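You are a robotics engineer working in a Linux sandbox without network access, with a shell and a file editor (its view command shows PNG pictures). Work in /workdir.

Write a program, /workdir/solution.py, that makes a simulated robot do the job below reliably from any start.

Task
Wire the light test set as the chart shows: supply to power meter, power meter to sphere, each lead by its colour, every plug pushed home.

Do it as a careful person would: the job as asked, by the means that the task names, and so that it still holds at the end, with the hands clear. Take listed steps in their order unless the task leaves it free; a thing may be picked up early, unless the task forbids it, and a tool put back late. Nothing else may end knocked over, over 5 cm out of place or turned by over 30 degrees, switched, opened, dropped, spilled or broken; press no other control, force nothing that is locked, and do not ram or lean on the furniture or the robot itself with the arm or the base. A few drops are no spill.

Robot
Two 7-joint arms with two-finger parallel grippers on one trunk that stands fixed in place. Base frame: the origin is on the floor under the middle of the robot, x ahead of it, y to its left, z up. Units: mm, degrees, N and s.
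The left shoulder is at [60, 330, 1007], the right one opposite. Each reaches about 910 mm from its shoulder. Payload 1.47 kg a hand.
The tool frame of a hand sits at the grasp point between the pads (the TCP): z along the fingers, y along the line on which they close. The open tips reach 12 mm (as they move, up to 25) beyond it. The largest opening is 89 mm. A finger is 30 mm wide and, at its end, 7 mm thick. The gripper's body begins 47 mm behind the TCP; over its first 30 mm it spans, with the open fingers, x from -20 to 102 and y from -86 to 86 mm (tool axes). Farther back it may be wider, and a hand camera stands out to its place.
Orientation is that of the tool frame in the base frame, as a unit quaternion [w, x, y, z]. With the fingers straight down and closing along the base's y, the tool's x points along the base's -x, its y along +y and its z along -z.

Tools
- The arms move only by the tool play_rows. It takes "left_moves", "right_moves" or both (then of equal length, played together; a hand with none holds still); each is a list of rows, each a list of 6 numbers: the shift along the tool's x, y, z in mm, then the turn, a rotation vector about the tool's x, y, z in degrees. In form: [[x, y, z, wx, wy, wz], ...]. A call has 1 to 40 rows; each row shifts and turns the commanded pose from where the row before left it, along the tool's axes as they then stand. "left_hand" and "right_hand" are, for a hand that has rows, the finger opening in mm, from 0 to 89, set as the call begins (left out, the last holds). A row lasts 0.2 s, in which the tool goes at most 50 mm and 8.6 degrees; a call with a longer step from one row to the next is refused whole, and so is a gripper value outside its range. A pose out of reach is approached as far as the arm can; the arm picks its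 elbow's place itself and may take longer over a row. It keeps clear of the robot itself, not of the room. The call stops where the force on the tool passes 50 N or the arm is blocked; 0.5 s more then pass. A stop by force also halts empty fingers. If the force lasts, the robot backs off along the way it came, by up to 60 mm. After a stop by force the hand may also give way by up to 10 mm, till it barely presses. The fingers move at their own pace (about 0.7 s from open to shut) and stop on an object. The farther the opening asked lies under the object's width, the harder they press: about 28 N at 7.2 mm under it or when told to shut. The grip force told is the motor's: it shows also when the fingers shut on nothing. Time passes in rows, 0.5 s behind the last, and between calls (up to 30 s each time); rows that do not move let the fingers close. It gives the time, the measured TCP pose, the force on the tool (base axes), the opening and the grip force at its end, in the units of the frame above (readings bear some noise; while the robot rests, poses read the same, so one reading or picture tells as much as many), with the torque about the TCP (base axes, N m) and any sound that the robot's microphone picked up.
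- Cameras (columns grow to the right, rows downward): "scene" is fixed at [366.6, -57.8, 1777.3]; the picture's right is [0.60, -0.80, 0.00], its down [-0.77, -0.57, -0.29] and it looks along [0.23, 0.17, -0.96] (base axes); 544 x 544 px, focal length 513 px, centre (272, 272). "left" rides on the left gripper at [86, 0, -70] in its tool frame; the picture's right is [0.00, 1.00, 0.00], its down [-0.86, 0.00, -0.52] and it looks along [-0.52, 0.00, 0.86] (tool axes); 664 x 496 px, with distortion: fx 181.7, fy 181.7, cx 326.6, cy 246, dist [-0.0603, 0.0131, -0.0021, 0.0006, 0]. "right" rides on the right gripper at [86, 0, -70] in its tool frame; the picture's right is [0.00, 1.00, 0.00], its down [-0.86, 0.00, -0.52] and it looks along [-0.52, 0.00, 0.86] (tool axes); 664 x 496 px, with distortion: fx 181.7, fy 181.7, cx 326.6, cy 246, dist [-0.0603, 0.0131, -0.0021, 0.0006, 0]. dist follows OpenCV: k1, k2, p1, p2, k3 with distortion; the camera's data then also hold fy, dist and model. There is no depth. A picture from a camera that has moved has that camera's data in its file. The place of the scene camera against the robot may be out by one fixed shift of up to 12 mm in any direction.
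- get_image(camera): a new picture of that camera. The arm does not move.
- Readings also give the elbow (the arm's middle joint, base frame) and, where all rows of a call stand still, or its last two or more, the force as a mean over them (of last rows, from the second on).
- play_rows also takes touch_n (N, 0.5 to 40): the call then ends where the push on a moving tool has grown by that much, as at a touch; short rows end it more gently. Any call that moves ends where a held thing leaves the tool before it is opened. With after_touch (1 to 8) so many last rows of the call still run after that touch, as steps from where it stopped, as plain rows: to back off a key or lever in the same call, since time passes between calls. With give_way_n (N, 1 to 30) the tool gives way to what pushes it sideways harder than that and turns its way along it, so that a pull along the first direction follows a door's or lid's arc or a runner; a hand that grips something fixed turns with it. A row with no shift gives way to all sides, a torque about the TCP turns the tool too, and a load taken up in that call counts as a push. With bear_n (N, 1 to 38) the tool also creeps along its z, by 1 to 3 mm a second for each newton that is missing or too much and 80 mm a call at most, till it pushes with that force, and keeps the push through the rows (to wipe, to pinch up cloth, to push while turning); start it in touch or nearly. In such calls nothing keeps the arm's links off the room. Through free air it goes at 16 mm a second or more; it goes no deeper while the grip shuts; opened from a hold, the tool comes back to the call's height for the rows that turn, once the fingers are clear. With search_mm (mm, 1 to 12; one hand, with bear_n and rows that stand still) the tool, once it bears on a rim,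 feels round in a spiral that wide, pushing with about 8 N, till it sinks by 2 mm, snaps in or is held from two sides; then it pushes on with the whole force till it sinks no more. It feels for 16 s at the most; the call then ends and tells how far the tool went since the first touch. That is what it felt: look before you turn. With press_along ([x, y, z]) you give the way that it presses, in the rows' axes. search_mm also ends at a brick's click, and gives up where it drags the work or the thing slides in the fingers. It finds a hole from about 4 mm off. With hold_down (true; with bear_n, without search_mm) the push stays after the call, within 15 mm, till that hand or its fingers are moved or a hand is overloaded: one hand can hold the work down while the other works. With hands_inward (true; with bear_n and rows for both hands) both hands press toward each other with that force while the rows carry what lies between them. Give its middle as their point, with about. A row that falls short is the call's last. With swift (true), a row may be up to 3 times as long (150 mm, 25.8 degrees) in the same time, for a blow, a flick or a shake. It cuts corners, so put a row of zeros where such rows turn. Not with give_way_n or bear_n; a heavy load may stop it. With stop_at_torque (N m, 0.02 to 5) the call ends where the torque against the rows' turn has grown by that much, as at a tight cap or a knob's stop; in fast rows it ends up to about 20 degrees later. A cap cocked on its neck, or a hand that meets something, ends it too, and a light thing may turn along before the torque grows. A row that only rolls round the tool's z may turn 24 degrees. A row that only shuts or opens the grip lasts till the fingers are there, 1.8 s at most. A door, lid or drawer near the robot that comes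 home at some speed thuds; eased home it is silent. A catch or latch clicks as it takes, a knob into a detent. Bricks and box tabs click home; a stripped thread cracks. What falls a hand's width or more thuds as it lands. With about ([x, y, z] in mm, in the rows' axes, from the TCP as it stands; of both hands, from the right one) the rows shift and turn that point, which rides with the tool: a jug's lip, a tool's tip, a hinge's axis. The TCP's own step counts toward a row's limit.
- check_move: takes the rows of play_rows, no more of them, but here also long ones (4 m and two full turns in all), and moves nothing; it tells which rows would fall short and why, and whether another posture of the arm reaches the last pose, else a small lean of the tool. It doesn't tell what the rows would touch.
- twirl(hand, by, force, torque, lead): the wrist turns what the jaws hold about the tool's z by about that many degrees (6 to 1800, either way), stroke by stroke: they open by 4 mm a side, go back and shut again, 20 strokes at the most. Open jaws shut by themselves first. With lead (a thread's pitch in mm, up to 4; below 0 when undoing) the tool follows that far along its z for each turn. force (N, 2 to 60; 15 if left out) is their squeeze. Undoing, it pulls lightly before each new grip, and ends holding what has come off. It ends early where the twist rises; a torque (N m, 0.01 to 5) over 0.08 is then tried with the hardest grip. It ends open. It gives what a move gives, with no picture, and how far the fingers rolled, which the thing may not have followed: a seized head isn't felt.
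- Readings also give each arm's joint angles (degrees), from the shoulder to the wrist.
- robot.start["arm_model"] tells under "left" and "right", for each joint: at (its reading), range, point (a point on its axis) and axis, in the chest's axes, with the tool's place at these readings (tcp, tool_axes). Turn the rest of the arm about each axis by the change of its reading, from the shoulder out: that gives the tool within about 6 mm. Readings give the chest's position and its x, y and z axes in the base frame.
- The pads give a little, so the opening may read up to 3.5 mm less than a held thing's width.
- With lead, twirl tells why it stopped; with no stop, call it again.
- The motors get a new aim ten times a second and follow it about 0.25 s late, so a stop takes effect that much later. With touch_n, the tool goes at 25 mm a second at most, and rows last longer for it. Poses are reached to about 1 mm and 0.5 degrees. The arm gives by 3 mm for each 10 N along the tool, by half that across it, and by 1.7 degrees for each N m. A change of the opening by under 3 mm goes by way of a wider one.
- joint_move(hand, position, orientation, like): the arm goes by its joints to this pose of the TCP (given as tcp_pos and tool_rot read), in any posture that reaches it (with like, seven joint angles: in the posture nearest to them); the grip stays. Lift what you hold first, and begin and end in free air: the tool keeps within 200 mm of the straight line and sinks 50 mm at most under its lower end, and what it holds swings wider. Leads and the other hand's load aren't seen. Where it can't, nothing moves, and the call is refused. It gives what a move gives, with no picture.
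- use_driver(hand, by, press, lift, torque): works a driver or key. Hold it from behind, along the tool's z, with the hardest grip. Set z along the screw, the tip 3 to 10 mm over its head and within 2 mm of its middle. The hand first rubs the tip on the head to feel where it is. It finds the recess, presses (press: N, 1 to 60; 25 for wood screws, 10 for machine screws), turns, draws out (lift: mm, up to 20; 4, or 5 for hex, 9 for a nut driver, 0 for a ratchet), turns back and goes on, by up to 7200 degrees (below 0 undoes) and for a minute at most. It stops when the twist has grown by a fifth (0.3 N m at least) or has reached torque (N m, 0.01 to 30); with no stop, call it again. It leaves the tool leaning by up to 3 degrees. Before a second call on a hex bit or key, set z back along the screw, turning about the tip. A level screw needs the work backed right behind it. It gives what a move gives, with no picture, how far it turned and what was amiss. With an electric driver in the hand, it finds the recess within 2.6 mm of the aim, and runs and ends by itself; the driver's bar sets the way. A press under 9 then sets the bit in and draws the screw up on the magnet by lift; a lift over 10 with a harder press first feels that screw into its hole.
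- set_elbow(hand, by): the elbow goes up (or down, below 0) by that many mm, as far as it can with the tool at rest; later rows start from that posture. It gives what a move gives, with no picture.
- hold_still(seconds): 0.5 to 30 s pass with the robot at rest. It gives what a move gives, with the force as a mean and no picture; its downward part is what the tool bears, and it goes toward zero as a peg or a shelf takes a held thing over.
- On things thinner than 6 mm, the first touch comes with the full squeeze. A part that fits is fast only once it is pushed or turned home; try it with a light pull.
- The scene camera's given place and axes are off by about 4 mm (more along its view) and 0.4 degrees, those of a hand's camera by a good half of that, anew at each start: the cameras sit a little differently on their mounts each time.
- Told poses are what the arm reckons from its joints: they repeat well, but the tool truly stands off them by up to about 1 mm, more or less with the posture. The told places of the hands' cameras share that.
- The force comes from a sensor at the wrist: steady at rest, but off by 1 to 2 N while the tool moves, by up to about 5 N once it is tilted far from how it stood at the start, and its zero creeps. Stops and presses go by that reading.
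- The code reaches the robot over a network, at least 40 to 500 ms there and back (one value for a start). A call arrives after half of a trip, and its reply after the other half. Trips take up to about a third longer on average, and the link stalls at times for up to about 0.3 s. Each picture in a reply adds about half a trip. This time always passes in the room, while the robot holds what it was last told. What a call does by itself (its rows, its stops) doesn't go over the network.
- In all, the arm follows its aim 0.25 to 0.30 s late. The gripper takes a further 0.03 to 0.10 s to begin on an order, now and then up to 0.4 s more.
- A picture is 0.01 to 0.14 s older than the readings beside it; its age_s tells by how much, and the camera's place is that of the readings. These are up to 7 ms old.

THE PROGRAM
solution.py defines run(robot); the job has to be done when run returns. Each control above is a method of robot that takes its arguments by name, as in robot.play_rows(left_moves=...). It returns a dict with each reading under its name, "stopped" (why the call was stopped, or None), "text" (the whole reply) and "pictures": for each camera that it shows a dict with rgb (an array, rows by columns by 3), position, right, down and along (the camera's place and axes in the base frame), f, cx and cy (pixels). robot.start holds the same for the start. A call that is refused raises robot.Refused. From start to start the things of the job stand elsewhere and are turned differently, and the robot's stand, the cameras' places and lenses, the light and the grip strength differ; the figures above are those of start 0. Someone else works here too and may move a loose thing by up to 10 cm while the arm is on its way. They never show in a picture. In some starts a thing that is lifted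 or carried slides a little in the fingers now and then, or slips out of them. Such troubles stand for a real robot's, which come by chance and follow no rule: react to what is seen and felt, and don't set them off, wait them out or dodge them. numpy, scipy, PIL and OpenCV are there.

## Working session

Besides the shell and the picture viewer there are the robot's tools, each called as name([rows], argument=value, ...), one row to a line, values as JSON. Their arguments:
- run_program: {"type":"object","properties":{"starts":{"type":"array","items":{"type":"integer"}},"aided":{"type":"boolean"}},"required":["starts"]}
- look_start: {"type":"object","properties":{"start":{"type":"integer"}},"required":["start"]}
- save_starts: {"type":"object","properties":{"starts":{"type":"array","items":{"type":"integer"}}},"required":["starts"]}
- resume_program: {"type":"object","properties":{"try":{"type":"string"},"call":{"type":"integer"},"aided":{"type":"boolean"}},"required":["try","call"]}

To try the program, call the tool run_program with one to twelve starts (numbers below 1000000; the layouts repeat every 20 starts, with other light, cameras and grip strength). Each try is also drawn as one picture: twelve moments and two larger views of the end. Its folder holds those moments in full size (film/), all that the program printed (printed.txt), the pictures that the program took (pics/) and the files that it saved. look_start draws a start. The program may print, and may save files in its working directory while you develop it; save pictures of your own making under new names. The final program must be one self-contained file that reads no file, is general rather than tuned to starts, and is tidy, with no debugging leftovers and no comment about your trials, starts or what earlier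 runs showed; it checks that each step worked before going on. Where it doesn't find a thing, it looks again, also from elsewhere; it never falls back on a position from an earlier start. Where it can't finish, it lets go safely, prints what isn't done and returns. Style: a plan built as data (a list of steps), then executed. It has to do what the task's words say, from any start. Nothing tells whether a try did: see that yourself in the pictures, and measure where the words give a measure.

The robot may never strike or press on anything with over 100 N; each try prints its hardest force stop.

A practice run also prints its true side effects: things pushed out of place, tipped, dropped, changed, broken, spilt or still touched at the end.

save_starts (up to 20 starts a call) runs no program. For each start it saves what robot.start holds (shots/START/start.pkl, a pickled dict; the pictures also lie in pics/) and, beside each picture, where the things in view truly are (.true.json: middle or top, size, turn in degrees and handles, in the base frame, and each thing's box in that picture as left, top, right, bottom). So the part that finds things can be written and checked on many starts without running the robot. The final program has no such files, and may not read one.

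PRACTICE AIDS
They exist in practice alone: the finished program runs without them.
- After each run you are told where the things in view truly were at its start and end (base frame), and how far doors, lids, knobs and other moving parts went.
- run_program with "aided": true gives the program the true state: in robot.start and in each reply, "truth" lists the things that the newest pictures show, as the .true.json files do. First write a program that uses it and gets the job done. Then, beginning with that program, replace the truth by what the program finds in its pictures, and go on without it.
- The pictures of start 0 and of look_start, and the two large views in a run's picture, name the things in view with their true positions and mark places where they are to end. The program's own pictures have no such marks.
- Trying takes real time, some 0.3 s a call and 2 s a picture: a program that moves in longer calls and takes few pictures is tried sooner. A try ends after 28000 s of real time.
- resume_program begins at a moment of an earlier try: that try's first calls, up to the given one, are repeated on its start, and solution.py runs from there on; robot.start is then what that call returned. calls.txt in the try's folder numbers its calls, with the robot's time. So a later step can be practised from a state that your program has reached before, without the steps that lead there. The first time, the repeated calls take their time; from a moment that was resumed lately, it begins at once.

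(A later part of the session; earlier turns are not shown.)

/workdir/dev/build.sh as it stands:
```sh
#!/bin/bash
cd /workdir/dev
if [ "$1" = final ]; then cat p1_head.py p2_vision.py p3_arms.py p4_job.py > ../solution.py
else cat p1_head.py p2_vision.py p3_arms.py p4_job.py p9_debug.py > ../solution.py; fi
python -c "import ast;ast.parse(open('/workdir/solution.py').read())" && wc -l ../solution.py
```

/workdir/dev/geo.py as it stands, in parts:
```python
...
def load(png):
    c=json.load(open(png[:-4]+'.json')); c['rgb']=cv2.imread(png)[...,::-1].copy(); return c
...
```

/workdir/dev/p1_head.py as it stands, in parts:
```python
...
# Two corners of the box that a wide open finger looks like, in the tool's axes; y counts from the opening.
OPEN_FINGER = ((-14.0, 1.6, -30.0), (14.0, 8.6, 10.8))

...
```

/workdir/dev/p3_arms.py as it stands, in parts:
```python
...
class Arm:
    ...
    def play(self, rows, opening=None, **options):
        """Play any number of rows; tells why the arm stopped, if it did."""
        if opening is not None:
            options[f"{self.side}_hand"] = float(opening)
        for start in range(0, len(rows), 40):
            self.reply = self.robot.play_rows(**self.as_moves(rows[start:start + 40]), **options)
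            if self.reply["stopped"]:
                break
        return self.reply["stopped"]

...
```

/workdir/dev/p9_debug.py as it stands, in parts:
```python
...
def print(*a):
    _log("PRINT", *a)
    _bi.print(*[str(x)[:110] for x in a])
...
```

```bash
cd /workdir/dev && cat p9_debug.py && cat dv.py && cat t_c.py && cat t_g.py && ls ../runs ../shots | head -70
```

```text
# ======================= development hook (not part of the final program)
import pickle as _pickle, time as _time, traceback as _tb, builtins as _bi
np.set_printoptions(precision=1, suppress=True, linewidth=220)
_run = run
_LOG = None
_TRUTH = [None]
_DATA = []
_T = [0.0]
def _log(*a):
    _bi.print(f"[{_T[0]:6.1f}]", *a, file=_LOG, flush=True)
def print(*a):
    _log("PRINT", *a)
    _bi.print(*[str(x)[:110] for x in a])
class _Spy:
    def __init__(s, r): s._r = r; s.start = r.start; s.Refused = r.Refused; s.n = 0
    def __getattr__(s, name):
        f = getattr(s._r, name)
        def call(**k):
            r = f(**k); s.n += 1
            if r.get("truth"): _TRUTH[0] = r["truth"]
            if "time_s" in r: _T[0] = r["time_s"]
            if name == "check_move":
                if "every row" not in r["text"]: _log("    check", r["text"][:160].replace("\n", " | "))
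            elif name == "get_image":
                _log("    picture", k, s.n)
            else:
                h = k.get("hand") or ("left" if "left_moves" in k else "right")
                o = {a: b for a, b in k.items() if "moves" not in a and a not in ("press_along", "like", "orientation", "position", "hand")}
                extra = [l for l in r["text"].splitlines() if l.startswith("heard") or "went" in l]
                R = Rotation.from_quat(np.roll(r[h + "_tool_rot"], -1)).as_matrix()
                _log(f"    #{s.n}", name, h[0], len(k.get(h + "_moves", [])), o, "p", np.array(r[h + "_tcp_pos"]),
                     "ytr", np.degrees([np.arctan2(-R[0, 1], R[1, 1]), np.arctan2(-R[2, 0], -R[2, 2]), R[2, 1]]),
                     "F", np.array(r[h + "_contact_force"]), "w", r[h + "_gripper_width"], "J", np.array(r[h + "_joint angles"]).round().astype(int)[[0, 1, 6]], (r["stopped"] or "")[:70], *extra)
            return r
        return call
def _true(colour, near):
    T = [t for t in (_TRUTH[0] or []) if t["name"] == colour + " plug"]
    if not T: return None
    t = min(T, key=lambda t: np.linalg.norm(np.array(t["centre"]) - near))
    return np.array(t["centre"]) - 3 * heading(t["yaw"] + 90), wrap(t["yaw"] + 90)
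def _short(x):
    if isinstance(x, Plug):
        t = _true(x.colour, x.centre)
        e = "" if t is None or x.misfit == 0 else f" err({(x.centre - t[0]) @ x.axis:.1f},{(x.centre - t[0]) @ heading(x.yaw + 90):.1f},{x.centre[2] - t[0][2]:.1f},{wrap(x.yaw - t[1]):.1f})"
        return f"<{x.colour} {x.centre} {x.yaw:.0f} m{x.misfit:.2f}{e}>"
    if isinstance(x, (list, tuple)): return "[" + ", ".join(_short(v) for v in x) + "]"
    if isinstance(x, (View, Job, Arm)): return ""
    if isinstance(x, Grasp): return f"G(o{x.opening:.0f} t{x.tilt:.0f} a{x.along:.0f} c{x.clearance} r{x.turn:.0f})"
    return str(x)
def _trace(owner, name):
    f = getattr(owner, name) if owner else globals()[name]
    def g(*a, **k):
        if owner is Job: _log(">", name, a[0].socket, _short(a[1:]) if name in ("take",) else "")
        r = f(*a, **k)
        if r is not None: _log("<", name, _short(r))
        return r
    setattr(owner, name, g) if owner else globals().__setitem__(name, g)
for _n in ("locate", "look_again", "firm_hold", "light_hold", "cable_hold", "take", "put_down", "push_home", "inspect", "reseat"):
    if hasattr(Job, _n): _trace(Job, _n)
for _n in ("find_mount_error", "find_hole", "find_panel", "find_slide"):
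    if _n in globals(): _trace(None, _n)
_itw = in_the_way
def in_the_way(views, points, thing):
    n = _itw(views, points, thing)
    if n: _log("      in_the_way", type(thing).__name__, thing.colour, thing.centre, len(views), n)
    return n
_sp = shows_plug
def shows_plug(view, plug):
    r = _sp(view, plug); _log("      shows", plug.colour, plug.centre, r, colour_of(view, plug, -10.0, 0.0)); return r
_look = Arm.look
def _look2(self):
    import sys
    v = _look(self); fr = sys._getframe(1); tag = fr.f_code.co_name
    job = fr.f_locals.get("self")
    d = dict(tag=tag, side=self.side, png=cv2.imencode(".png", v.rgb.astype(np.uint8))[1], position=v.origin, right=v.axes[0], down=v.axes[1], along=v.axes[2],
             f=v.lens[0], fy=v.lens[1], cx=v.lens[2], cy=v.lens[3], dist=v.dist, tcp=self.position, frame=self.frame, truth=_TRUTH[0], time=_T[0], n=self.robot.n,
             colour=fr.f_locals.get("colour"), socket=getattr(job, "socket", None))
    if tag == "line_up": d["colour"] = SOCKET_COLOUR[job.socket]
    if isinstance(job, Job) and job.panel is not None:
        d.update(first=job.panel.first.copy(), yaw=job.panel.yaw, bench=job.bench, wired=set(job.wired), grasp=job.grasp and vars(job.grasp).copy())
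        if job.grasp is not None and d["colour"]:
            t = _true(d["colour"], self.position)
            if t is not None:
                nominal = job.grasp.pose(Plug("", np.zeros(3), self.pose.yaw))
                _log("    INHAND true-nominal", t[0] - (self.position - nominal.position), "yaw", round(t[1], 1))
    _DATA.append(d)
    return v
Arm.look = _look2
def run(robot):
    global _LOG
    _LOG = open("log.txt", "w"); t0 = _time.time()
    try:
        _run(_Spy(robot))
    except Exception:
        _log(_tb.format_exc()); _bi.print("CRASH", _tb.format_exc()[-400:])
    _log("real seconds", round(_time.time() - t0))
    _pickle.dump(_DATA, open("data.pkl", "wb"))
import pickle, glob, sys
from geo import save, grid
exec(open('/workdir/dev/p1_head.py').read()+open('/workdir/dev/p2_vision.py').read()+open('/workdir/dev/p3_arms.py').read()+open('/workdir/dev/p4_job.py').read())
np.set_printoptions(precision=1,suppress=True,linewidth=200)
def data(run):
    f=glob.glob(f'/workdir/runs/{run}*/data.pkl')[0] if not run.endswith('.pkl') else run
    D=pickle.load(open(f,'rb'))
    return D
def view(d):
    d=dict(d); d['rgb']=cv2.imdecode(d['png'],1); return View(d)
def label(im,t):
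    im=np.ascontiguousarray(im.astype(np.uint8)); cv2.putText(im,str(t),(3,13),0,0.45,(255,255,0),1); return im
if __name__=='__main__':
    D={d['n']:d for d in data(sys.argv[1])}
    if len(sys.argv)==2:
        print([(n,d['tag']) for n,d in D.items()])
    else:
        ims=[label(cv2.resize(view(D[int(n)]).rgb[20:340,107:547],None,fx=1.0,fy=1.0),n+' '+D[int(n)]['tag']) for n in sys.argv[2:]]
        save('/workdir/dev/m1.png',grid(ims,3))
from dv import *
from geo import dataset, start
A=[]
for i in range(20):
    s=start(i)
    for h in ('left','right'):
        v=View(s['pictures'][h]); R=Rotation.from_quat(np.roll(s[h+'_tool_rot'],-1)).as_matrix()
        e=find_mount_error(v,np.array(s[h+'_tcp_pos']),R,s[h+'_gripper_width'])
        if e is not None: A.append(v.axes@e)
A=np.array(A); print(len(A),'cam axes mean',A.mean(0),'std',A.std(0))
D=dataset(); E=[];Q=[]
for s in D:
    for c in D[s]:
        if c['tag']!='survey': continue
        v=View(c); e=find_mount_error(v,*c['tcp'],c['w'])
        if e is None: print(s,'none'); continue
        S,g=spot_sockets(v)
        def f(x): return np.concatenate([np.cross(Panel(x,0.).socket(n)-v.origin,unit(p-v.origin)) for n,p in S.items()])
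        x=optimize.least_squares(f,g,loss='soft_l1').x; true=np.array([565+50*round((x[0]-565)/50),x[1],780])
        need=true-x
        print(s,c['hand'],'need',need[::2],'est',e[::2],'y',round(x[1]+e[1],1)); E.append(need-e)
        for c2 in D[s]:
            if c2['hand']==c['hand'] and c2['tag']=='top':
                v2=View(c2,c2['tcp'][1]@c['tcp'][1].T@e); v2.keep_to_bench(Panel(true,0.),740)
                for col in CHROMA:
                    for p in find_plugs(v2,col,740,[]):
                        T=[np.array(t['centre'])-3*heading(t['yaw']+90) for t in c2['truth'] if t['name']==col+' plug']
                        d=min([p.centre-t for t in T],key=np.linalg.norm,default=None)
                        if d is not None: Q.append(d)
E=np.array(E); print('resid',E.mean(0),E.std(0)); Q=np.array(Q); print(len(Q),Q.mean(0),Q.std(0),np.abs(Q).max(0))
from dv import *
import time
D=data('007_start4')
for d in D:
    if d['tag']=='line_up':
        v=view(d); g=Grasp(26,10); yaw=0.0
        nominal=g.pose(Plug('',np.zeros(3),yaw)); held=Plug(d['colour'],d['tcp']-nominal.position,yaw)
        print(d['colour'],find_slide(v,held),colour_of(v,held,8,13),[find_slide(v,replace(held,centre=held.centre+k*UP)) for k in (-6,-3,3,6)])
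P=Panel(np.array([717.6,259.4,780]),0.)
for d in D:
    if d['tag'] in('look_down','sight') and 69<d['n']<125:
        v=view(d); v.keep_to_bench(P,740); t=time.time()
        seated=[Plug(SOCKET_COLOUR[s],P.socket(s)-20*P.inward,0) for s in d['wired']]
        F=find_plugs(v,'black',740,seated)
        print(d['n'],d['tag'],[(p.centre,round(p.yaw),round(p.misfit,2),in_the_way([v],FIRM_GRASPS[1].room(p),p),len(trace_cable(v,p,150))) for p in F],round(time.time()-t,1),[int(shows_plug(v,Plug(SOCKET_COLOUR[s],P.socket(s)-16*P.inward,0))) for s in SOCKET_ROW])
../runs:
002_start4
003_start4
004_start4
005_start0
005_start10
005_start13
005_start14
005_start16
005_start17
005_start18
005_start19
005_start8
005_start9
006_start4
007_start4

../shots:
0
1
10
11
12
13
14
15
16
17
18
19
2
3
4
5
6
7
8
9
```

```bash
cd /workdir/dev && sed -i 's/OPEN_FINGER = ((-14.0, 1.6, -30.0), (14.0, 8.6, 10.8))/OPEN_FINGER = ((-14.0, 0.7, -30.0), (14.0, 7.7, 10.8))/' p1_head.py && time python t_c.py 2>&1 | cut -c1-150 | tail -30; nproc
```

```text
40 cam axes mean [ 0.1  0.4 -0.6] std [1.4 1.5 2.9]
0 left need [ 1.  -0.9] est [ 1.8 -0.1] y 259.7
0 right need [1.7 2.1] est [2.  0.7] y 259.9
8 left need [ 1.7 -1.6] est [ 4.  -0.1] y 309.5
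8 right need [2.  1.5] est [3.5 1.5] y 309.6
9 left need [ 5.2 -0.3] est [ 6.4 -0.4] y 310.7
9 right need [-2.3  0.8] est [-0.9  0.6] y 310.1
10 left need [-4.9 -0.4] est [-1.7 -0.5] y 160.9
10 right need [-1.1  1.8] est [-0.   2.4] y 158.9
13 left need [0.6 0.2] est [ 1.3 -0.7] y 210.4
13 right need [-2.3  6.3] est [-3.   6.1] y 211.6
14 left need [-1.  -2.2] est [-0.5 -1.8] y 159.8
14 right need [-1.7 -0.3] est [-1.2  0.5] y 160.1
16 left need [-1.4  0.7] est [-1.4 -0.2] y 310.9
16 right need [-0.9 -0.7] est [0.4 0.4] y 310.5
17 left need [1.4 1.6] est [3.4 1.2] y 210.9
17 none
18 left need [-2.5 -3.2] est [-2.3 -0.8] y 159.2
18 right need [-2.9  4.2] est [-4.3  1.8] y 157.7
19 left need [-0.5 -0.3] est [0.5 0.9] y 310.5
19 right need [-0.1  0.9] est [0.5 0.8] y 310.2
resid [-0.9 -0.1 -0.1] [1.  1.5 1.1]
111 [ 0.9 -0.2  0. ] [1.5 1.4 0. ] [9.7 6.7 0. ]
2
real	0m33.158s
user	0m32.513s
sys	0m1.076s
```

```bash
cd /workdir/dev && sed -i 's/OPEN_FINGER = ((-14.0, 0.7, -30.0), (14.0, 7.7, 10.8))/OPEN_FINGER = ((-14.0, 1.0, -30.0), (14.0, 8.0, 10.8))/' p1_head.py && ./build.sh
```

```text
1203 ../solution.py
```

run_program(starts=[4], aided=true)

```text
start 4: the program ran to its end; ended at 302 s after 176 calls; force stops 0; side effects: none; picture: runs/008_start4/film.png
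truly, at the start (base frame, mm): red lead middle [541.0, 271.0, 742.0]; red plug middle [648.0, 335.0, 747.0], turned -83.0 degrees; red plug middle [660.0, 236.0, 747.0], turned -83.0 degrees; black lead middle [507.0, 25.0, 742.0]; black plug middle [599.0, 109.0, 747.0], turned -71.0 degrees; black plug middle [631.0, 15.0, 747.0], turned -71.0 degrees; yellow lead middle [532.0, -130.0, 742.0]; yellow plug middle [626.0, -48.0, 747.0], turned -72.0 degrees; yellow plug middle [656.0, -143.0, 747.0], turned -72.0 degrees; blue lead middle [458.0, -292.0, 742.0]; blue plug middle [551.0, -210.0, 747.0], turned -73.0 degrees; blue plug middle [581.0, -305.0, 747.0], turned -73.0 degrees
truly, at the end (base frame, mm): red lead middle [594.0, 176.0, 761.0]; red plug middle [702.0, 260.0, 780.0], turned -90.0 degrees; red plug middle [702.0, 95.0, 780.0], turned -90.0 degrees; black lead middle [593.0, 124.0, 760.0]; black plug middle [701.0, 200.0, 780.0], turned -90.0 degrees; black plug middle [702.0, 40.0, 780.0], turned -90.0 degrees; yellow lead middle [601.0, -149.0, 762.0]; yellow plug middle [702.0, -40.0, 780.0], turned -90.0 degrees; yellow plug middle [702.0, -260.0, 780.0], turned -91.0 degrees; blue lead middle [591.0, -152.0, 759.0]; blue plug middle [702.0, -95.0, 780.0], turned -90.0 degrees; blue plug middle [702.0, -200.0, 780.0], turned -90.0 degrees
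All four leads are wired as the chart shows.
```

View /workdir/runs/008_start4/film.png

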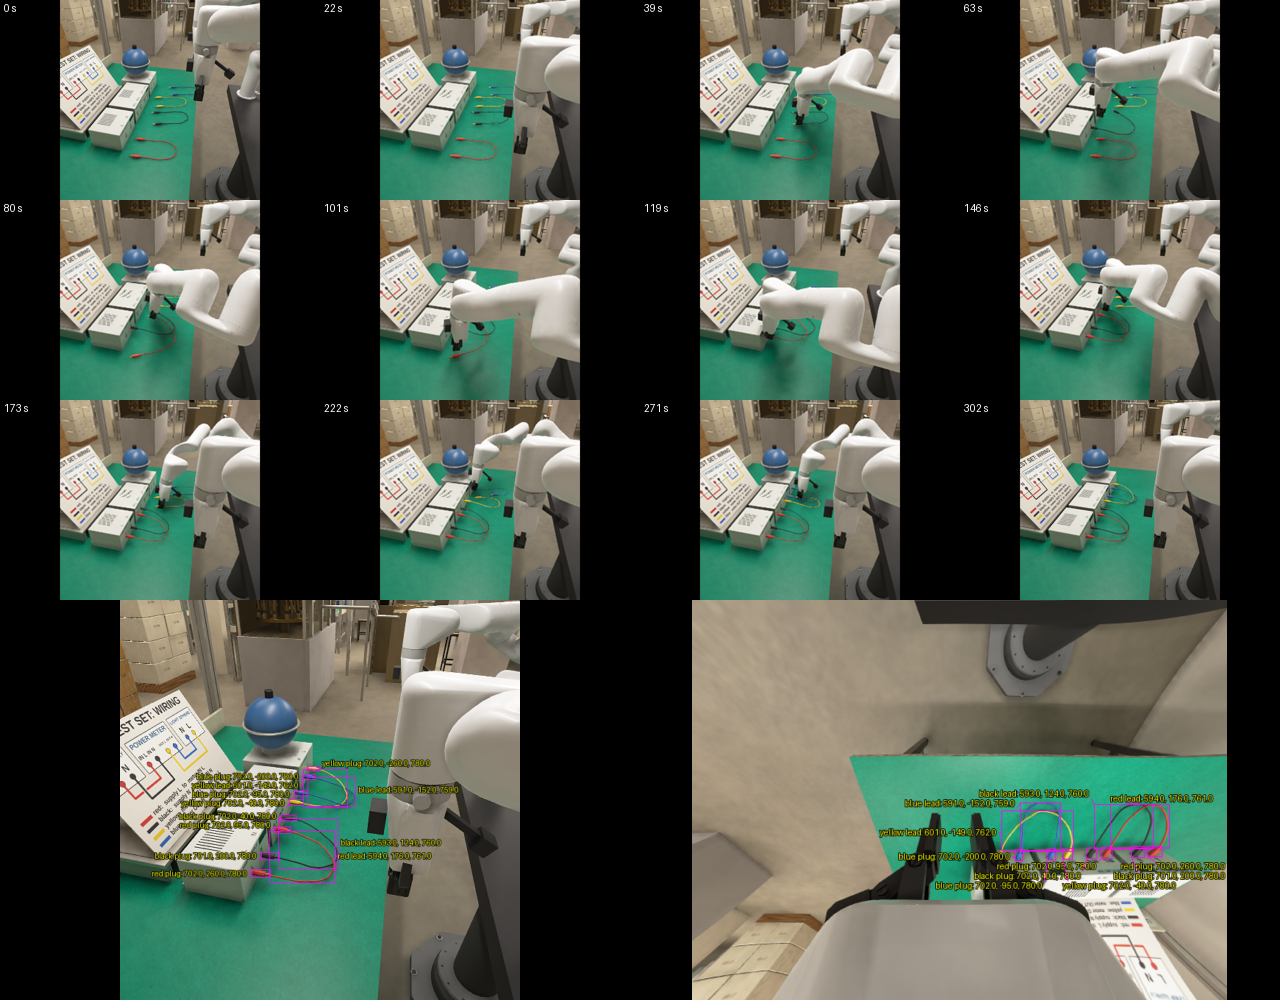

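```bash
cd /workdir/runs/008_start4 && grep -v '^\[ *[0-9.]*\]     #' log.txt | grep -v picture | cut -c1-230 | head -150
```

```text
[   8.4] < find_mount_error [-0.7  0.7  2.4]
[  17.3] < find_mount_error [-2.4 -0.7  5.1]
[  28.3] < find_panel Panel(first=array([715.1, 260.6, 779.6]), yaw=np.float64(0.09911964951630084))
[  28.3] > locate None 
[  33.0] < locate [[<red [658.1 236.9 746.6] 8 m0.04 err(1.2,1.1,-0.4,0.7)>, <red [645.9 337.3 746.6] 8 m0.04 err(1.2,2.5,-0.4,0.8)>, <black [630.2  12.8 746.6] 18 m0.06 err(1.5,-1.8,-0.4,-1.4)>, <black [597.6 109.  746.6] 20 m0.0
[  33.0]       in_the_way Plug black [630.2  12.8 746.6] 1 70
[  33.0] > look_again supply N 
[  35.0] < look_again [<black [597.1 109.7 746.6] 20 m0.05 err(1.4,1.2,-0.4,1.2)>, ]
[  35.0] > firm_hold supply N 
[  35.0] < firm_hold [G(o26 t10 a-5 c1.2 r0), <black [597.1 109.7 746.6] 20 m0.05 err(1.4,1.2,-0.4,1.2)>, <black [633.2 200.5 779.6] 0 m0.00>]
[  35.0] > take supply N [G(o26 t10 a-5 c1.2 r0), <black [597.1 109.7 746.6] 20 m0.05 err(1.4,1.2,-0.4,1.2)>]
[  48.2]     INHAND true-nominal [-1.1  0.5  0.6] yaw 0.0
[  48.2] < find_slide -0.7499999999999769
[  48.2] < find_hole [715.2 200.4 780.6]
[  54.0] > push_home supply N 
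[  63.1] > locate supply N 
[  65.2] < locate [[<red [645.4 336.  747. ] 7 m0.04 err(0.6,1.3,-0.0,0.1)>, <red [657.1 236.6 747. ] 8 m0.04 err(0.2,1.0,-0.0,0.5)>, <black [630.8  10.3 747. ] -24 m0.08 err(1.4,0.8,-0.0,-0.6)>], []]
[  65.2]       in_the_way Plug black [630.8  10.3 747. ] 1 519
[  65.2] > look_again meter IN L 
[  67.2] < look_again [<red [657.7 236.4 747. ] 7 m0.04 err(0.8,0.7,-0.0,0.3)>, ]
[  67.2] > firm_hold meter IN L 
[  67.2] < firm_hold [G(o26 t10 a-5 c1.2 r0), <red [657.7 236.4 747. ] 7 m0.04 err(0.8,0.7,-0.0,0.3)>, <red [633.4  95.5 780. ] 0 m0.00>]
[  67.2] > take meter IN L [G(o26 t10 a-5 c1.2 r0), <red [657.7 236.4 747. ] 7 m0.04 err(0.8,0.7,-0.0,0.3)>]
[  80.3]     INHAND true-nominal [-0.7 -0.3 -0.4] yaw 0.0
[  80.3] < find_slide 0.0
[  80.3] < find_hole [715.4  95.2 780.5]
[  84.5] > push_home meter IN L 
[  93.9] > locate meter IN L 
[  95.1] < locate [[<red [645.8 334.2 747.1] 31 m0.04 err(1.2,1.3,0.1,0.3)>, <black [631.5   9.4 747.1] -24 m0.09 err(2.4,0.2,0.1,-1.2)>], []]
[  95.1]       in_the_way Plug black [631.5   9.4 747.1] 1 88
[  95.1] > look_again supply L 
[  97.7] < look_again [<red [646.1 333.5 747.1] 31 m0.04 err(1.2,0.6,0.1,0.4)>, ]
[  97.7] > firm_hold supply L 
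[  97.7] < firm_hold [G(o26 t10 a-5 c1.2 r0), <red [646.1 333.5 747.1] 31 m0.04 err(1.2,0.6,0.1,0.4)>, <red [633.1 260.5 780.1] 0 m0.00>]
[  97.7] > take supply L [G(o26 t10 a-5 c1.2 r0), <red [646.1 333.5 747.1] 31 m0.04 err(1.2,0.6,0.1,0.4)>]
[ 111.1]     INHAND true-nominal [-0.4  0.  -0.3] yaw 0.0
[ 111.1] < find_slide -0.2499999999999677
[ 111.1] < find_hole [715.1 260.2 780.7]
[ 115.6] > push_home supply L 
[ 124.6] > locate supply L 
[ 127.0] < locate [[<black [631.   10.6 747.1] -23 m0.06 err(1.4,1.1,0.1,0.1)>], []]
[ 127.0] > look_again meter IN N 
[ 128.6] < look_again [<black [630.9  10.5 747.1] -23 m0.05 err(1.4,0.9,0.1,0.3)>, ]
[ 128.6] > firm_hold meter IN N 
[ 128.6] < firm_hold [G(o26 t10 a-5 c1.2 r0), <black [630.9  10.5 747.1] -23 m0.05 err(1.4,0.9,0.1,0.3)>, <black [633.5  40.5 780.1] 0 m0.00>]
[ 128.6] > take meter IN N [G(o26 t10 a-5 c1.2 r0), <black [630.9  10.5 747.1] -23 m0.05 err(1.4,0.9,0.1,0.3)>]
[ 141.3]     INHAND true-nominal [-1.3 -0.5 -0.1] yaw 0.0
[ 141.3] < find_slide -0.7499999999999661
[ 141.3] < find_hole [715.5  40.2 780.5]
[ 146.0] > push_home meter IN N 
[ 155.9] > locate meter IN N 
[ 162.9] < locate [[<yellow [622.  -48.5 746.9] 18 m0.04 err(-1.0,0.7,-0.1,0.4)>, <yellow [ 652.2 -144.4  746.9] 18 m0.05 err(-1.0,-0.2,-0.1,-0.4)>, <blue [ 547.9 -211.3  746.9] 17 m0.02 err(-0.3,-0.3,-0.1,0.2)>, <blue [ 577.9 -30
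[ 162.9] > look_again meter OUT L 
[ 165.2] < look_again [<yellow [622.2 -49.  746.9] 18 m0.03 err(-0.9,0.2,-0.1,-0.3)>, ]
[ 165.2] > firm_hold meter OUT L 
[ 165.2] < firm_hold [G(o26 t10 a-5 c1.2 r0), <yellow [622.2 -49.  746.9] 18 m0.03 err(-0.9,0.2,-0.1,-0.3)>, <yellow [633.7 -39.5 779.9] 0 m0.00>]
[ 165.2] > take meter OUT L [G(o26 t10 a-5 c1.2 r0), <yellow [622.2 -49.  746.9] 18 m0.03 err(-0.9,0.2,-0.1,-0.3)>]
[ 177.9]     INHAND true-nominal [ 0.6 -0.4  0.2] yaw 0.0
[ 177.9] < find_slide 0.7499999999999528
[ 177.9] < find_hole [715.7 -39.6 780. ]
[ 182.2] > push_home meter OUT L 
[ 191.5] > locate meter OUT L 
[ 194.5] < locate [[<yellow [ 653.4 -146.   747.2] 18 m0.06 err(0.2,-0.1,0.2,-0.3)>, <blue [ 548.4 -211.2  747.2] 17 m0.02 err(0.2,-0.4,0.2,0.4)>, <blue [ 578.5 -307.7  747.2] 16 m0.03 err(-0.1,-1.9,0.2,-0.5)>], []]
[ 194.5] > look_again sphere N 
[ 196.9] < look_again [<blue [ 577.7 -305.7  747.2] 18 m0.01 err(-0.3,0.3,0.2,0.8)>, ]
[ 196.9] > firm_hold sphere N 
[ 196.9] < firm_hold [G(o26 t10 a-5 c1.2 r0), <blue [ 577.7 -305.7  747.2] 18 m0.01 err(-0.3,0.3,0.2,0.8)>, <blue [ 633.9 -199.5  780.2] 0 m0.00>]
[ 196.9] > take sphere N [G(o26 t10 a-5 c1.2 r0), <blue [ 577.7 -305.7  747.2] 18 m0.01 err(-0.3,0.3,0.2,0.8)>]
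[ 210.4]     INHAND true-nominal [ 1.6 -0.4  0.1] yaw 0.0
[ 210.4] < find_slide 0.5000000000000207
[ 210.4] < find_hole [ 715.9 -199.6  779.9]
[ 215.2] > push_home sphere N 
[ 223.8] > locate sphere N 
[ 224.8] < locate [[<yellow [ 652.9 -145.   747.1] 18 m0.05 err(0.0,0.9,0.1,-0.4)>, <blue [ 547.9 -205.4  747.1] 4 m0.02 err(-0.1,-0.2,0.1,0.0)>], []]
[ 224.8] > look_again meter OUT N 
[ 226.8] < look_again [<blue [ 547.6 -205.2  747.1] 4 m0.01 err(-0.4,0.0,0.1,-0.2)>, ]
[ 226.8] > firm_hold meter OUT N 
[ 226.8] < firm_hold [G(o26 t10 a-5 c1.2 r0), <blue [ 547.6 -205.2  747.1] 4 m0.01 err(-0.4,0.0,0.1,-0.2)>, <blue [633.7 -94.5 780.1] 0 m0.00>]
[ 226.8] > take meter OUT N [G(o26 t10 a-5 c1.2 r0), <blue [ 547.6 -205.2  747.1] 4 m0.01 err(-0.4,0.0,0.1,-0.2)>]
[ 239.9]     INHAND true-nominal [ 0.7 -1.3  0. ] yaw 0.0
[ 239.9] < find_slide 0.500000000000008
[ 239.9] < find_hole [715.7 -94.6 780. ]
[ 244.1] > push_home meter OUT N 
[ 260.2] > locate meter OUT N 
[ 261.4] < locate [[<yellow [ 652.1 -145.7  747.2] 17 m0.06 err(-1.0,0.5,0.2,0.3)>], []]
[ 261.4] > look_again sphere L 
[ 263.1] < look_again [<yellow [ 652.8 -145.7  747.2] 18 m0.06 err(-0.2,0.2,0.2,0.6)>, ]
[ 263.1] > firm_hold sphere L 
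[ 263.1] < firm_hold [G(o26 t10 a-5 c1.2 r0), <yellow [ 652.8 -145.7  747.2] 18 m0.06 err(-0.2,0.2,0.2,0.6)>, <yellow [ 634.  -259.5  780.2] 0 m0.00>]
[ 263.1] > take sphere L [G(o26 t10 a-5 c1.2 r0), <yellow [ 652.8 -145.7  747.2] 18 m0.06 err(-0.2,0.2,0.2,0.6)>]
[ 276.2]     INHAND true-nominal [ 0.7 -1.1 -0.1] yaw 1.0
[ 276.2] < find_slide 0.49999999999994166
[ 276.2] < find_hole [ 716.  -259.6  779.9]
[ 280.5] > push_home sphere L 
[ 289.5] > inspect sphere L 
[ 291.1]       shows yellow [699.7 -39.4 780.1] True yellow
[ 291.1]       shows yellow [ 700.  -259.4  780.1] True yellow
[ 291.1]       shows blue [699.7 -94.4 780.1] True blue
[ 291.1]       shows blue [ 699.9 -199.4  780.1] True blue
[ 297.9]       shows red [699.1 260.6 780.1] True red
[ 297.9]       shows red [699.4  95.6 780.1] True red
[ 297.9]       shows black [699.2 200.6 780.1] True black
[ 297.9]       shows black [699.5  40.6 780.1] True black
[ 301.9] PRINT All four leads are wired as the chart shows.
[ 301.9] real seconds 249
```

```bash
cd /workdir/runs/008_start4 && grep -A5 -B2 '> push_home' log.txt | grep '#' | sed 's/play_rows//; s/ytr.*F/F/; s/J \[.*\]//' | cut -c1-200; ls; python - <<'E'
import pickle
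D=pickle.load(open('data.pkl','rb'))
for t in D[-1]['truth']+D[-2]['truth']: print(t)
E
```

```text
[  50.7]     #32  l 2 {} p [665.3 200.5 800.9] F [ 0.   0.1 -0.2] w 13.5  
[  54.0]     #33  l 21 {'touch_n': 3.0} p [681.1 199.9 801.4] F [ 1.2 -0.4 -0.7] w 13.5  stopped in row 14 (left hand): the force on the tool changed by as muc
[  57.8]     #34  l 5 {'bear_n': 18.0, 'search_mm': 5.0} p [691.7 199.2 802.9] F [ 1.5  0.  -1.4] w 13.5  heard: snap
[  59.2]     #35  l 4 {} p [691.6 199.2 802.7] F [ 7.8 -0.1 -2.2] w 13.5  
[  61.1]     #36  l 3 {'left_hand': 26.0} p [691.5 199.2 802.6] F [-0.1  0.5  0.2] w 25.5  
[  63.1]     #37  l 7 {} p [652.6 198.9 900.3] F [ 0.2  0.3 -0.4] w 25.5  
[  81.8]     #51  l 4 {} p [665.9  94.8 801.3] F [-0.2  0.1 -0.2] w 13.5  
[  84.5]     #52  l 21 {'touch_n': 3.0} p [677.3  94.8 800.6] F [ 1.1 -0.4 -2.3] w 13.5  stopped in row 11 (left hand): the force on the tool changed by as muc
[  88.7]     #53  l 5 {'bear_n': 18.0, 'search_mm': 5.0} p [691.8  94.5 802.2] F [-2.2  0.2 -0.7] w 13.5  heard: snap
[  90.1]     #54  l 4 {} p [691.6  94.5 802. ] F [ 4.9 -1.3 -1.7] w 13.5  
[  91.9]     #55  l 3 {'left_hand': 26.0} p [691.6  94.5 802. ] F [0.1 0.2 0.1] w 25.5  
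[  93.9]     #56  l 7 {} p [653.6  93.6 900.6] F [ 0.1 -0.2 -0.1] w 25.5  
[ 112.7]     #69  l 4 {} p [665.4 259.7 802. ] F [ 0.2  0.4 -0.4] w 13.5  
[ 115.6]     #70  l 21 {'touch_n': 3.0} p [679.4 259.6 800.6] F [ 1.1 -0.4 -1. ] w 13.5  stopped in row 12 (left hand): the force on the tool changed by as muc
[ 119.4]     #71  l 5 {'bear_n': 18.0, 'search_mm': 5.0} p [691.5 259.6 802.5] F [-0.5  0.2 -0.2] w 13.5  heard: snap
[ 120.8]     #72  l 4 {} p [691.4 259.6 802.4] F [ 5.2  0.  -1.6] w 13.5  
[ 122.6]     #73  l 3 {'left_hand': 26.0} p [691.4 259.5 802.4] F [0.3 0.2 0.2] w 25.5  
[ 124.6]     #74  l 7 {} p [652.9 259.  899.8] F [ 0.4 -0.1  0. ] w 25.5  
[ 142.9]     #87  l 4 {} p [665.5  40.2 801. ] F [-0.1  0.2 -0.5] w 14.0  
[ 146.0]     #88  l 21 {'touch_n': 3.0} p [681.1  39.9 801.1] F [ 1.9 -0.8 -0.7] w 14.0  stopped in row 13 (left hand): the force on the tool changed by as muc
[ 150.6]     #89  l 5 {'bear_n': 18.0, 'search_mm': 5.0} p [693.   39.1 802.2] F [-1.3  0.2 -0.1] w 14.0  heard: snap
[ 151.9]     #90  l 4 {} p [692.9  39.2 802. ] F [ 4.9 -1.1 -1.7] w 14.0  
[ 153.8]     #91  l 3 {'left_hand': 26.0} p [693.   39.2 802.1] F [ 0.1  0.1 -0.3] w 25.5  
[ 155.9]     #92  l 8 {} p [653.4  39.3 899.9] F [ 0.3  0.2 -0.1] w 25.5  
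[ 179.4]     #107  r 4 {} p [665.5 -40.1 801.6] F [-0.8  0.2 -0.8] w 13.5  
[ 182.2]     #108  r 21 {'touch_n': 3.0} p [677.7 -39.3 800.9] F [ 0.2  2.1 -1.1] w 13.5  stopped in row 11 (right hand): the force on the tool changed by as mu
[ 186.1]     #109  r 5 {'bear_n': 18.0, 'search_mm': 5.0} p [689.7 -38.5 802.2] F [-1.1  0.9 -0.7] w 13.5  heard: snap
[ 187.4]     #110  r 4 {} p [689.6 -38.5 802.1] F [ 4.2  1.6 -1.9] w 13.5  
[ 189.3]     #111  r 3 {'right_hand': 26.0} p [689.6 -38.5 802.1] F [-0.6  0.  -0.4] w 25.5  
[ 191.5]     #112  r 8 {} p [653.4 -38.3 899.9] F [-0.5 -0.3 -0.6] w 25.5  
[ 212.9]     #127  r 2 {} p [ 666.5 -200.2  802. ] F [-0.4  0.  -0.2] w 13.5  
[ 215.2]     #128  r 21 {'touch_n': 3.0} p [ 674.7 -199.6  801.1] F [-0.7  1.3 -1.3] w 13.5  stopped in row 9 (right hand): the force on the tool changed by as muc
[ 218.6]     #129  r 5 {'bear_n': 18.0, 'search_mm': 5.0} p [ 689.5 -198.9  801.9] F [-1.4  0.9 -0.7] w 13.5  heard: snap
[ 220.0]     #130  r 4 {} p [ 689.4 -198.9  801.8] F [ 5.   1.6 -2.4] w 13.5  
[ 221.8]     #131  r 3 {'right_hand': 26.0} p [ 689.4 -198.9  801.8] F [-0.4  0.4 -0.4] w 25.5  
[ 223.8]     #132  r 7 {} p [ 653.9 -198.8  900.3] F [-0.8  0.5 -0.8] w 25.5  
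[ 241.5]     #145  r 4 {} p [666.1 -95.3 801.4] F [-0.5  0.1 -0.5] w 13.5  
[ 244.1]     #146  r 21 {'touch_n': 3.0} p [676.5 -94.6 801.1] F [-0.1  1.4 -1.2] w 13.5  stopped in row 10 (right hand): the force on the tool changed by as mu
[ 255.0]     #147  r 5 {'bear_n': 18.0, 'search_mm': 5.0} p [689.9 -94.4 802.2] F [-2.4  0.7 -0.8] w 13.5  heard: snap
[ 256.4]     #148  r 4 {} p [689.7 -94.4 802.1] F [ 4.1  1.9 -2.3] w 13.5  
[ 258.2]     #149  r 3 {'right_hand': 26.0} p [689.8 -94.4 802.1] F [-0.7  0.5 -0.5] w 25.5  
[ 260.2]     #150  r 7 {} p [653.4 -94.8 900. ] F [-0.5  0.5 -0.6] w 25.5  
[ 277.8]     #163  r 4 {} p [ 665.8 -259.9  801.5] F [-0.6  0.2 -0.9] w 14.0  
[ 280.5]     #164  r 21 {'touch_n': 3.0} p [ 678.3 -259.6  801.2] F [ 0.6  0.5 -1.4] w 14.0  stopped in row 11 (right hand): the force on the tool changed by as mu
[ 284.5]     #165  r 5 {'bear_n': 18.0, 'search_mm': 5.0} p [ 690.3 -258.7  802.5] F [-0.1  0.3 -2.2] w 13.5  heard: snap
[ 285.9]     #166  r 4 {} p [ 690.2 -258.8  802.3] F [ 4.5  1.5 -3. ] w 13.5  
[ 287.7]     #167  r 3 {'right_hand': 26.0} p [ 690.2 -258.7  802.3] F [-0.8  0.2 -0.6] w 25.5  
[ 289.5]     #168  r 6 {} p [ 653.9 -258.   900.1] F [-0.8  0.2 -1.1] w 25.5  
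calls.txt
data.pkl
film
film.png
log.txt
pics
printed.txt
solution.py
{'name': 'red lead', 'centre': [594.0, 176.0, 761.0], 'corners': [[675.0, 95.0, 780.0], [675.0, 260.0, 780.0], [553.0, 217.0, 748.0], [548.0, 138.0, 751.0]], 'top_z': 780.0}
{'name': 'red plug', 'centre': [702.0, 260.0, 780.0], 'size': [14.0, 14.0, 58.0], 'yaw': -90.0, 'tilt': 90, 'foot_top_z': [773.0, 787.0]}
{'name': 'red plug', 'centre': [702.0, 95.0, 780.0], 'size': [14.0, 14.0, 58.0], 'yaw': -90.0, 'tilt': 90, 'foot_top_z': [772.0, 787.0]}
{'name': 'black lead', 'centre': [593.0, 124.0, 760.0], 'corners': [[675.0, 40.0, 780.0], [674.0, 200.0, 780.0], [559.0, 176.0, 749.0], [549.0, 88.0, 747.0]], 'top_z': 780.0}
{'name': 'black plug', 'centre': [701.0, 200.0, 780.0], 'size': [14.0, 14.0, 58.0], 'yaw': -90.0, 'tilt': 90, 'foot_top_z': [773.0, 787.0]}
{'name': 'black plug', 'centre': [702.0, 40.0, 780.0], 'size': [14.0, 14.0, 58.0], 'yaw': -90.0, 'tilt': 90, 'foot_top_z': [772.0, 788.0]}
{'name': 'yellow lead', 'centre': [601.0, -149.0, 762.0], 'corners': [[675.0, -260.0, 781.0], [675.0, -40.0, 780.0], [587.0, -78.0, 755.0], [589.0, -223.0, 763.0]], 'top_z': 781.0}
{'name': 'yellow plug', 'centre': [702.0, -40.0, 780.0], 'size': [14.0, 14.0, 58.0], 'yaw': -90.0, 'tilt': 90, 'foot_top_z': [772.0, 788.0]}
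{'name': 'yellow plug', 'centre': [702.0, -260.0, 780.0], 'size': [14.0, 14.0, 58.0], 'yaw': -91.0, 'tilt': 89, 'foot_top_z': [772.0, 789.0]}
{'name': 'blue lead', 'centre': [591.0, -152.0, 759.0], 'corners': [[675.0, -200.0, 780.0], [675.0, -95.0, 780.0], [545.0, -114.0, 745.0], [540.0, -192.0, 745.0]], 'top_z': 780.0}
{'name': 'blue plug', 'centre': [702.0, -95.0, 780.0], 'size': [14.0, 14.0, 58.0], 'yaw': -90.0, 'tilt': 90, 'foot_top_z': [771.0, 789.0]}
{'name': 'blue plug', 'centre': [702.0, -200.0, 780.0], 'size': [14.0, 14.0, 58.0], 'yaw': -90.0, 'tilt': 90, 'foot_top_z': [772.0, 788.0]}
{'name': 'wiring chart', 'centre': [1019.0, 90.0, 943.0], 'size': [420.0, 193.0, 265.0], 'yaw': -90.0, 'tilt': 0, 'foot_top_z': [810.0, 1075.0]}
{'name': 'red lead', 'centre': [594.0, 176.0, 761.0], 'corners': [[675.0, 95.0, 780.0], [675.0, 260.0, 780.0], [553.0, 217.0, 748.0], [548.0, 138.0, 751.0]], 'top_z': 780.0}
{'name': 'red plug', 'centre': [702.0, 260.0, 780.0], 'size': [14.0, 14.0, 58.0], 'yaw': -90.0, 'tilt': 90, 'foot_top_z': [773.0, 787.0]}
{'name': 'red plug', 'centre': [702.0, 95.0, 780.0], 'size': [14.0, 14.0, 58.0], 'yaw': -90.0, 'tilt': 90, 'foot_top_z': [772.0, 787.0]}
{'name': 'black lead', 'centre': [593.0, 124.0, 760.0], 'corners': [[675.0, 40.0, 780.0], [674.0, 200.0, 780.0], [559.0, 176.0, 749.0], [549.0, 88.0, 747.0]], 'top_z': 780.0}
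{'name': 'black plug', 'centre': [701.0, 200.0, 780.0], 'size': [14.0, 14.0, 58.0], 'yaw': -90.0, 'tilt': 90, 'foot_top_z': [773.0, 787.0]}
{'name': 'black plug', 'centre': [702.0, 40.0, 780.0], 'size': [14.0, 14.0, 58.0], 'yaw': -90.0, 'tilt': 90, 'foot_top_z': [772.0, 788.0]}
{'name': 'yellow lead', 'centre': [601.0, -149.0, 762.0], 'corners': [[675.0, -260.0, 781.0], [675.0, -40.0, 780.0], [587.0, -78.0, 755.0], [589.0, -223.0, 763.0]], 'top_z': 781.0}
{'name': 'yellow plug', 'centre': [702.0, -40.0, 780.0], 'size': [14.0, 14.0, 58.0], 'yaw': -90.0, 'tilt': 90, 'foot_top_z': [772.0, 788.0]}
{'name': 'yellow plug', 'centre': [702.0, -260.0, 780.0], 'size': [14.0, 14.0, 58.0], 'yaw': -91.0, 'tilt': 89, 'foot_top_z': [772.0, 789.0]}
{'name': 'blue lead', 'centre': [591.0, -152.0, 759.0], 'corners': [[675.0, -200.0, 780.0], [675.0, -95.0, 780.0], [545.0, -114.0, 745.0], [540.0, -192.0, 745.0]], 'top_z': 780.0}
{'name': 'blue plug', 'centre': [702.0, -95.0, 780.0], 'size': [14.0, 14.0, 58.0], 'yaw': -90.0, 'tilt': 90, 'foot_top_z': [771.0, 789.0]}
{'name': 'blue plug', 'centre': [702.0, -200.0, 780.0], 'size': [14.0, 14.0, 58.0], 'yaw': -90.0, 'tilt': 90, 'foot_top_z': [772.0, 788.0]}
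{'name': 'wiring chart', 'centre': [1019.0, 90.0, 943.0], 'size': [420.0, 193.0, 265.0], 'yaw': -90.0, 'tilt': 0, 'foot_top_z': [810.0, 1075.0]}
```

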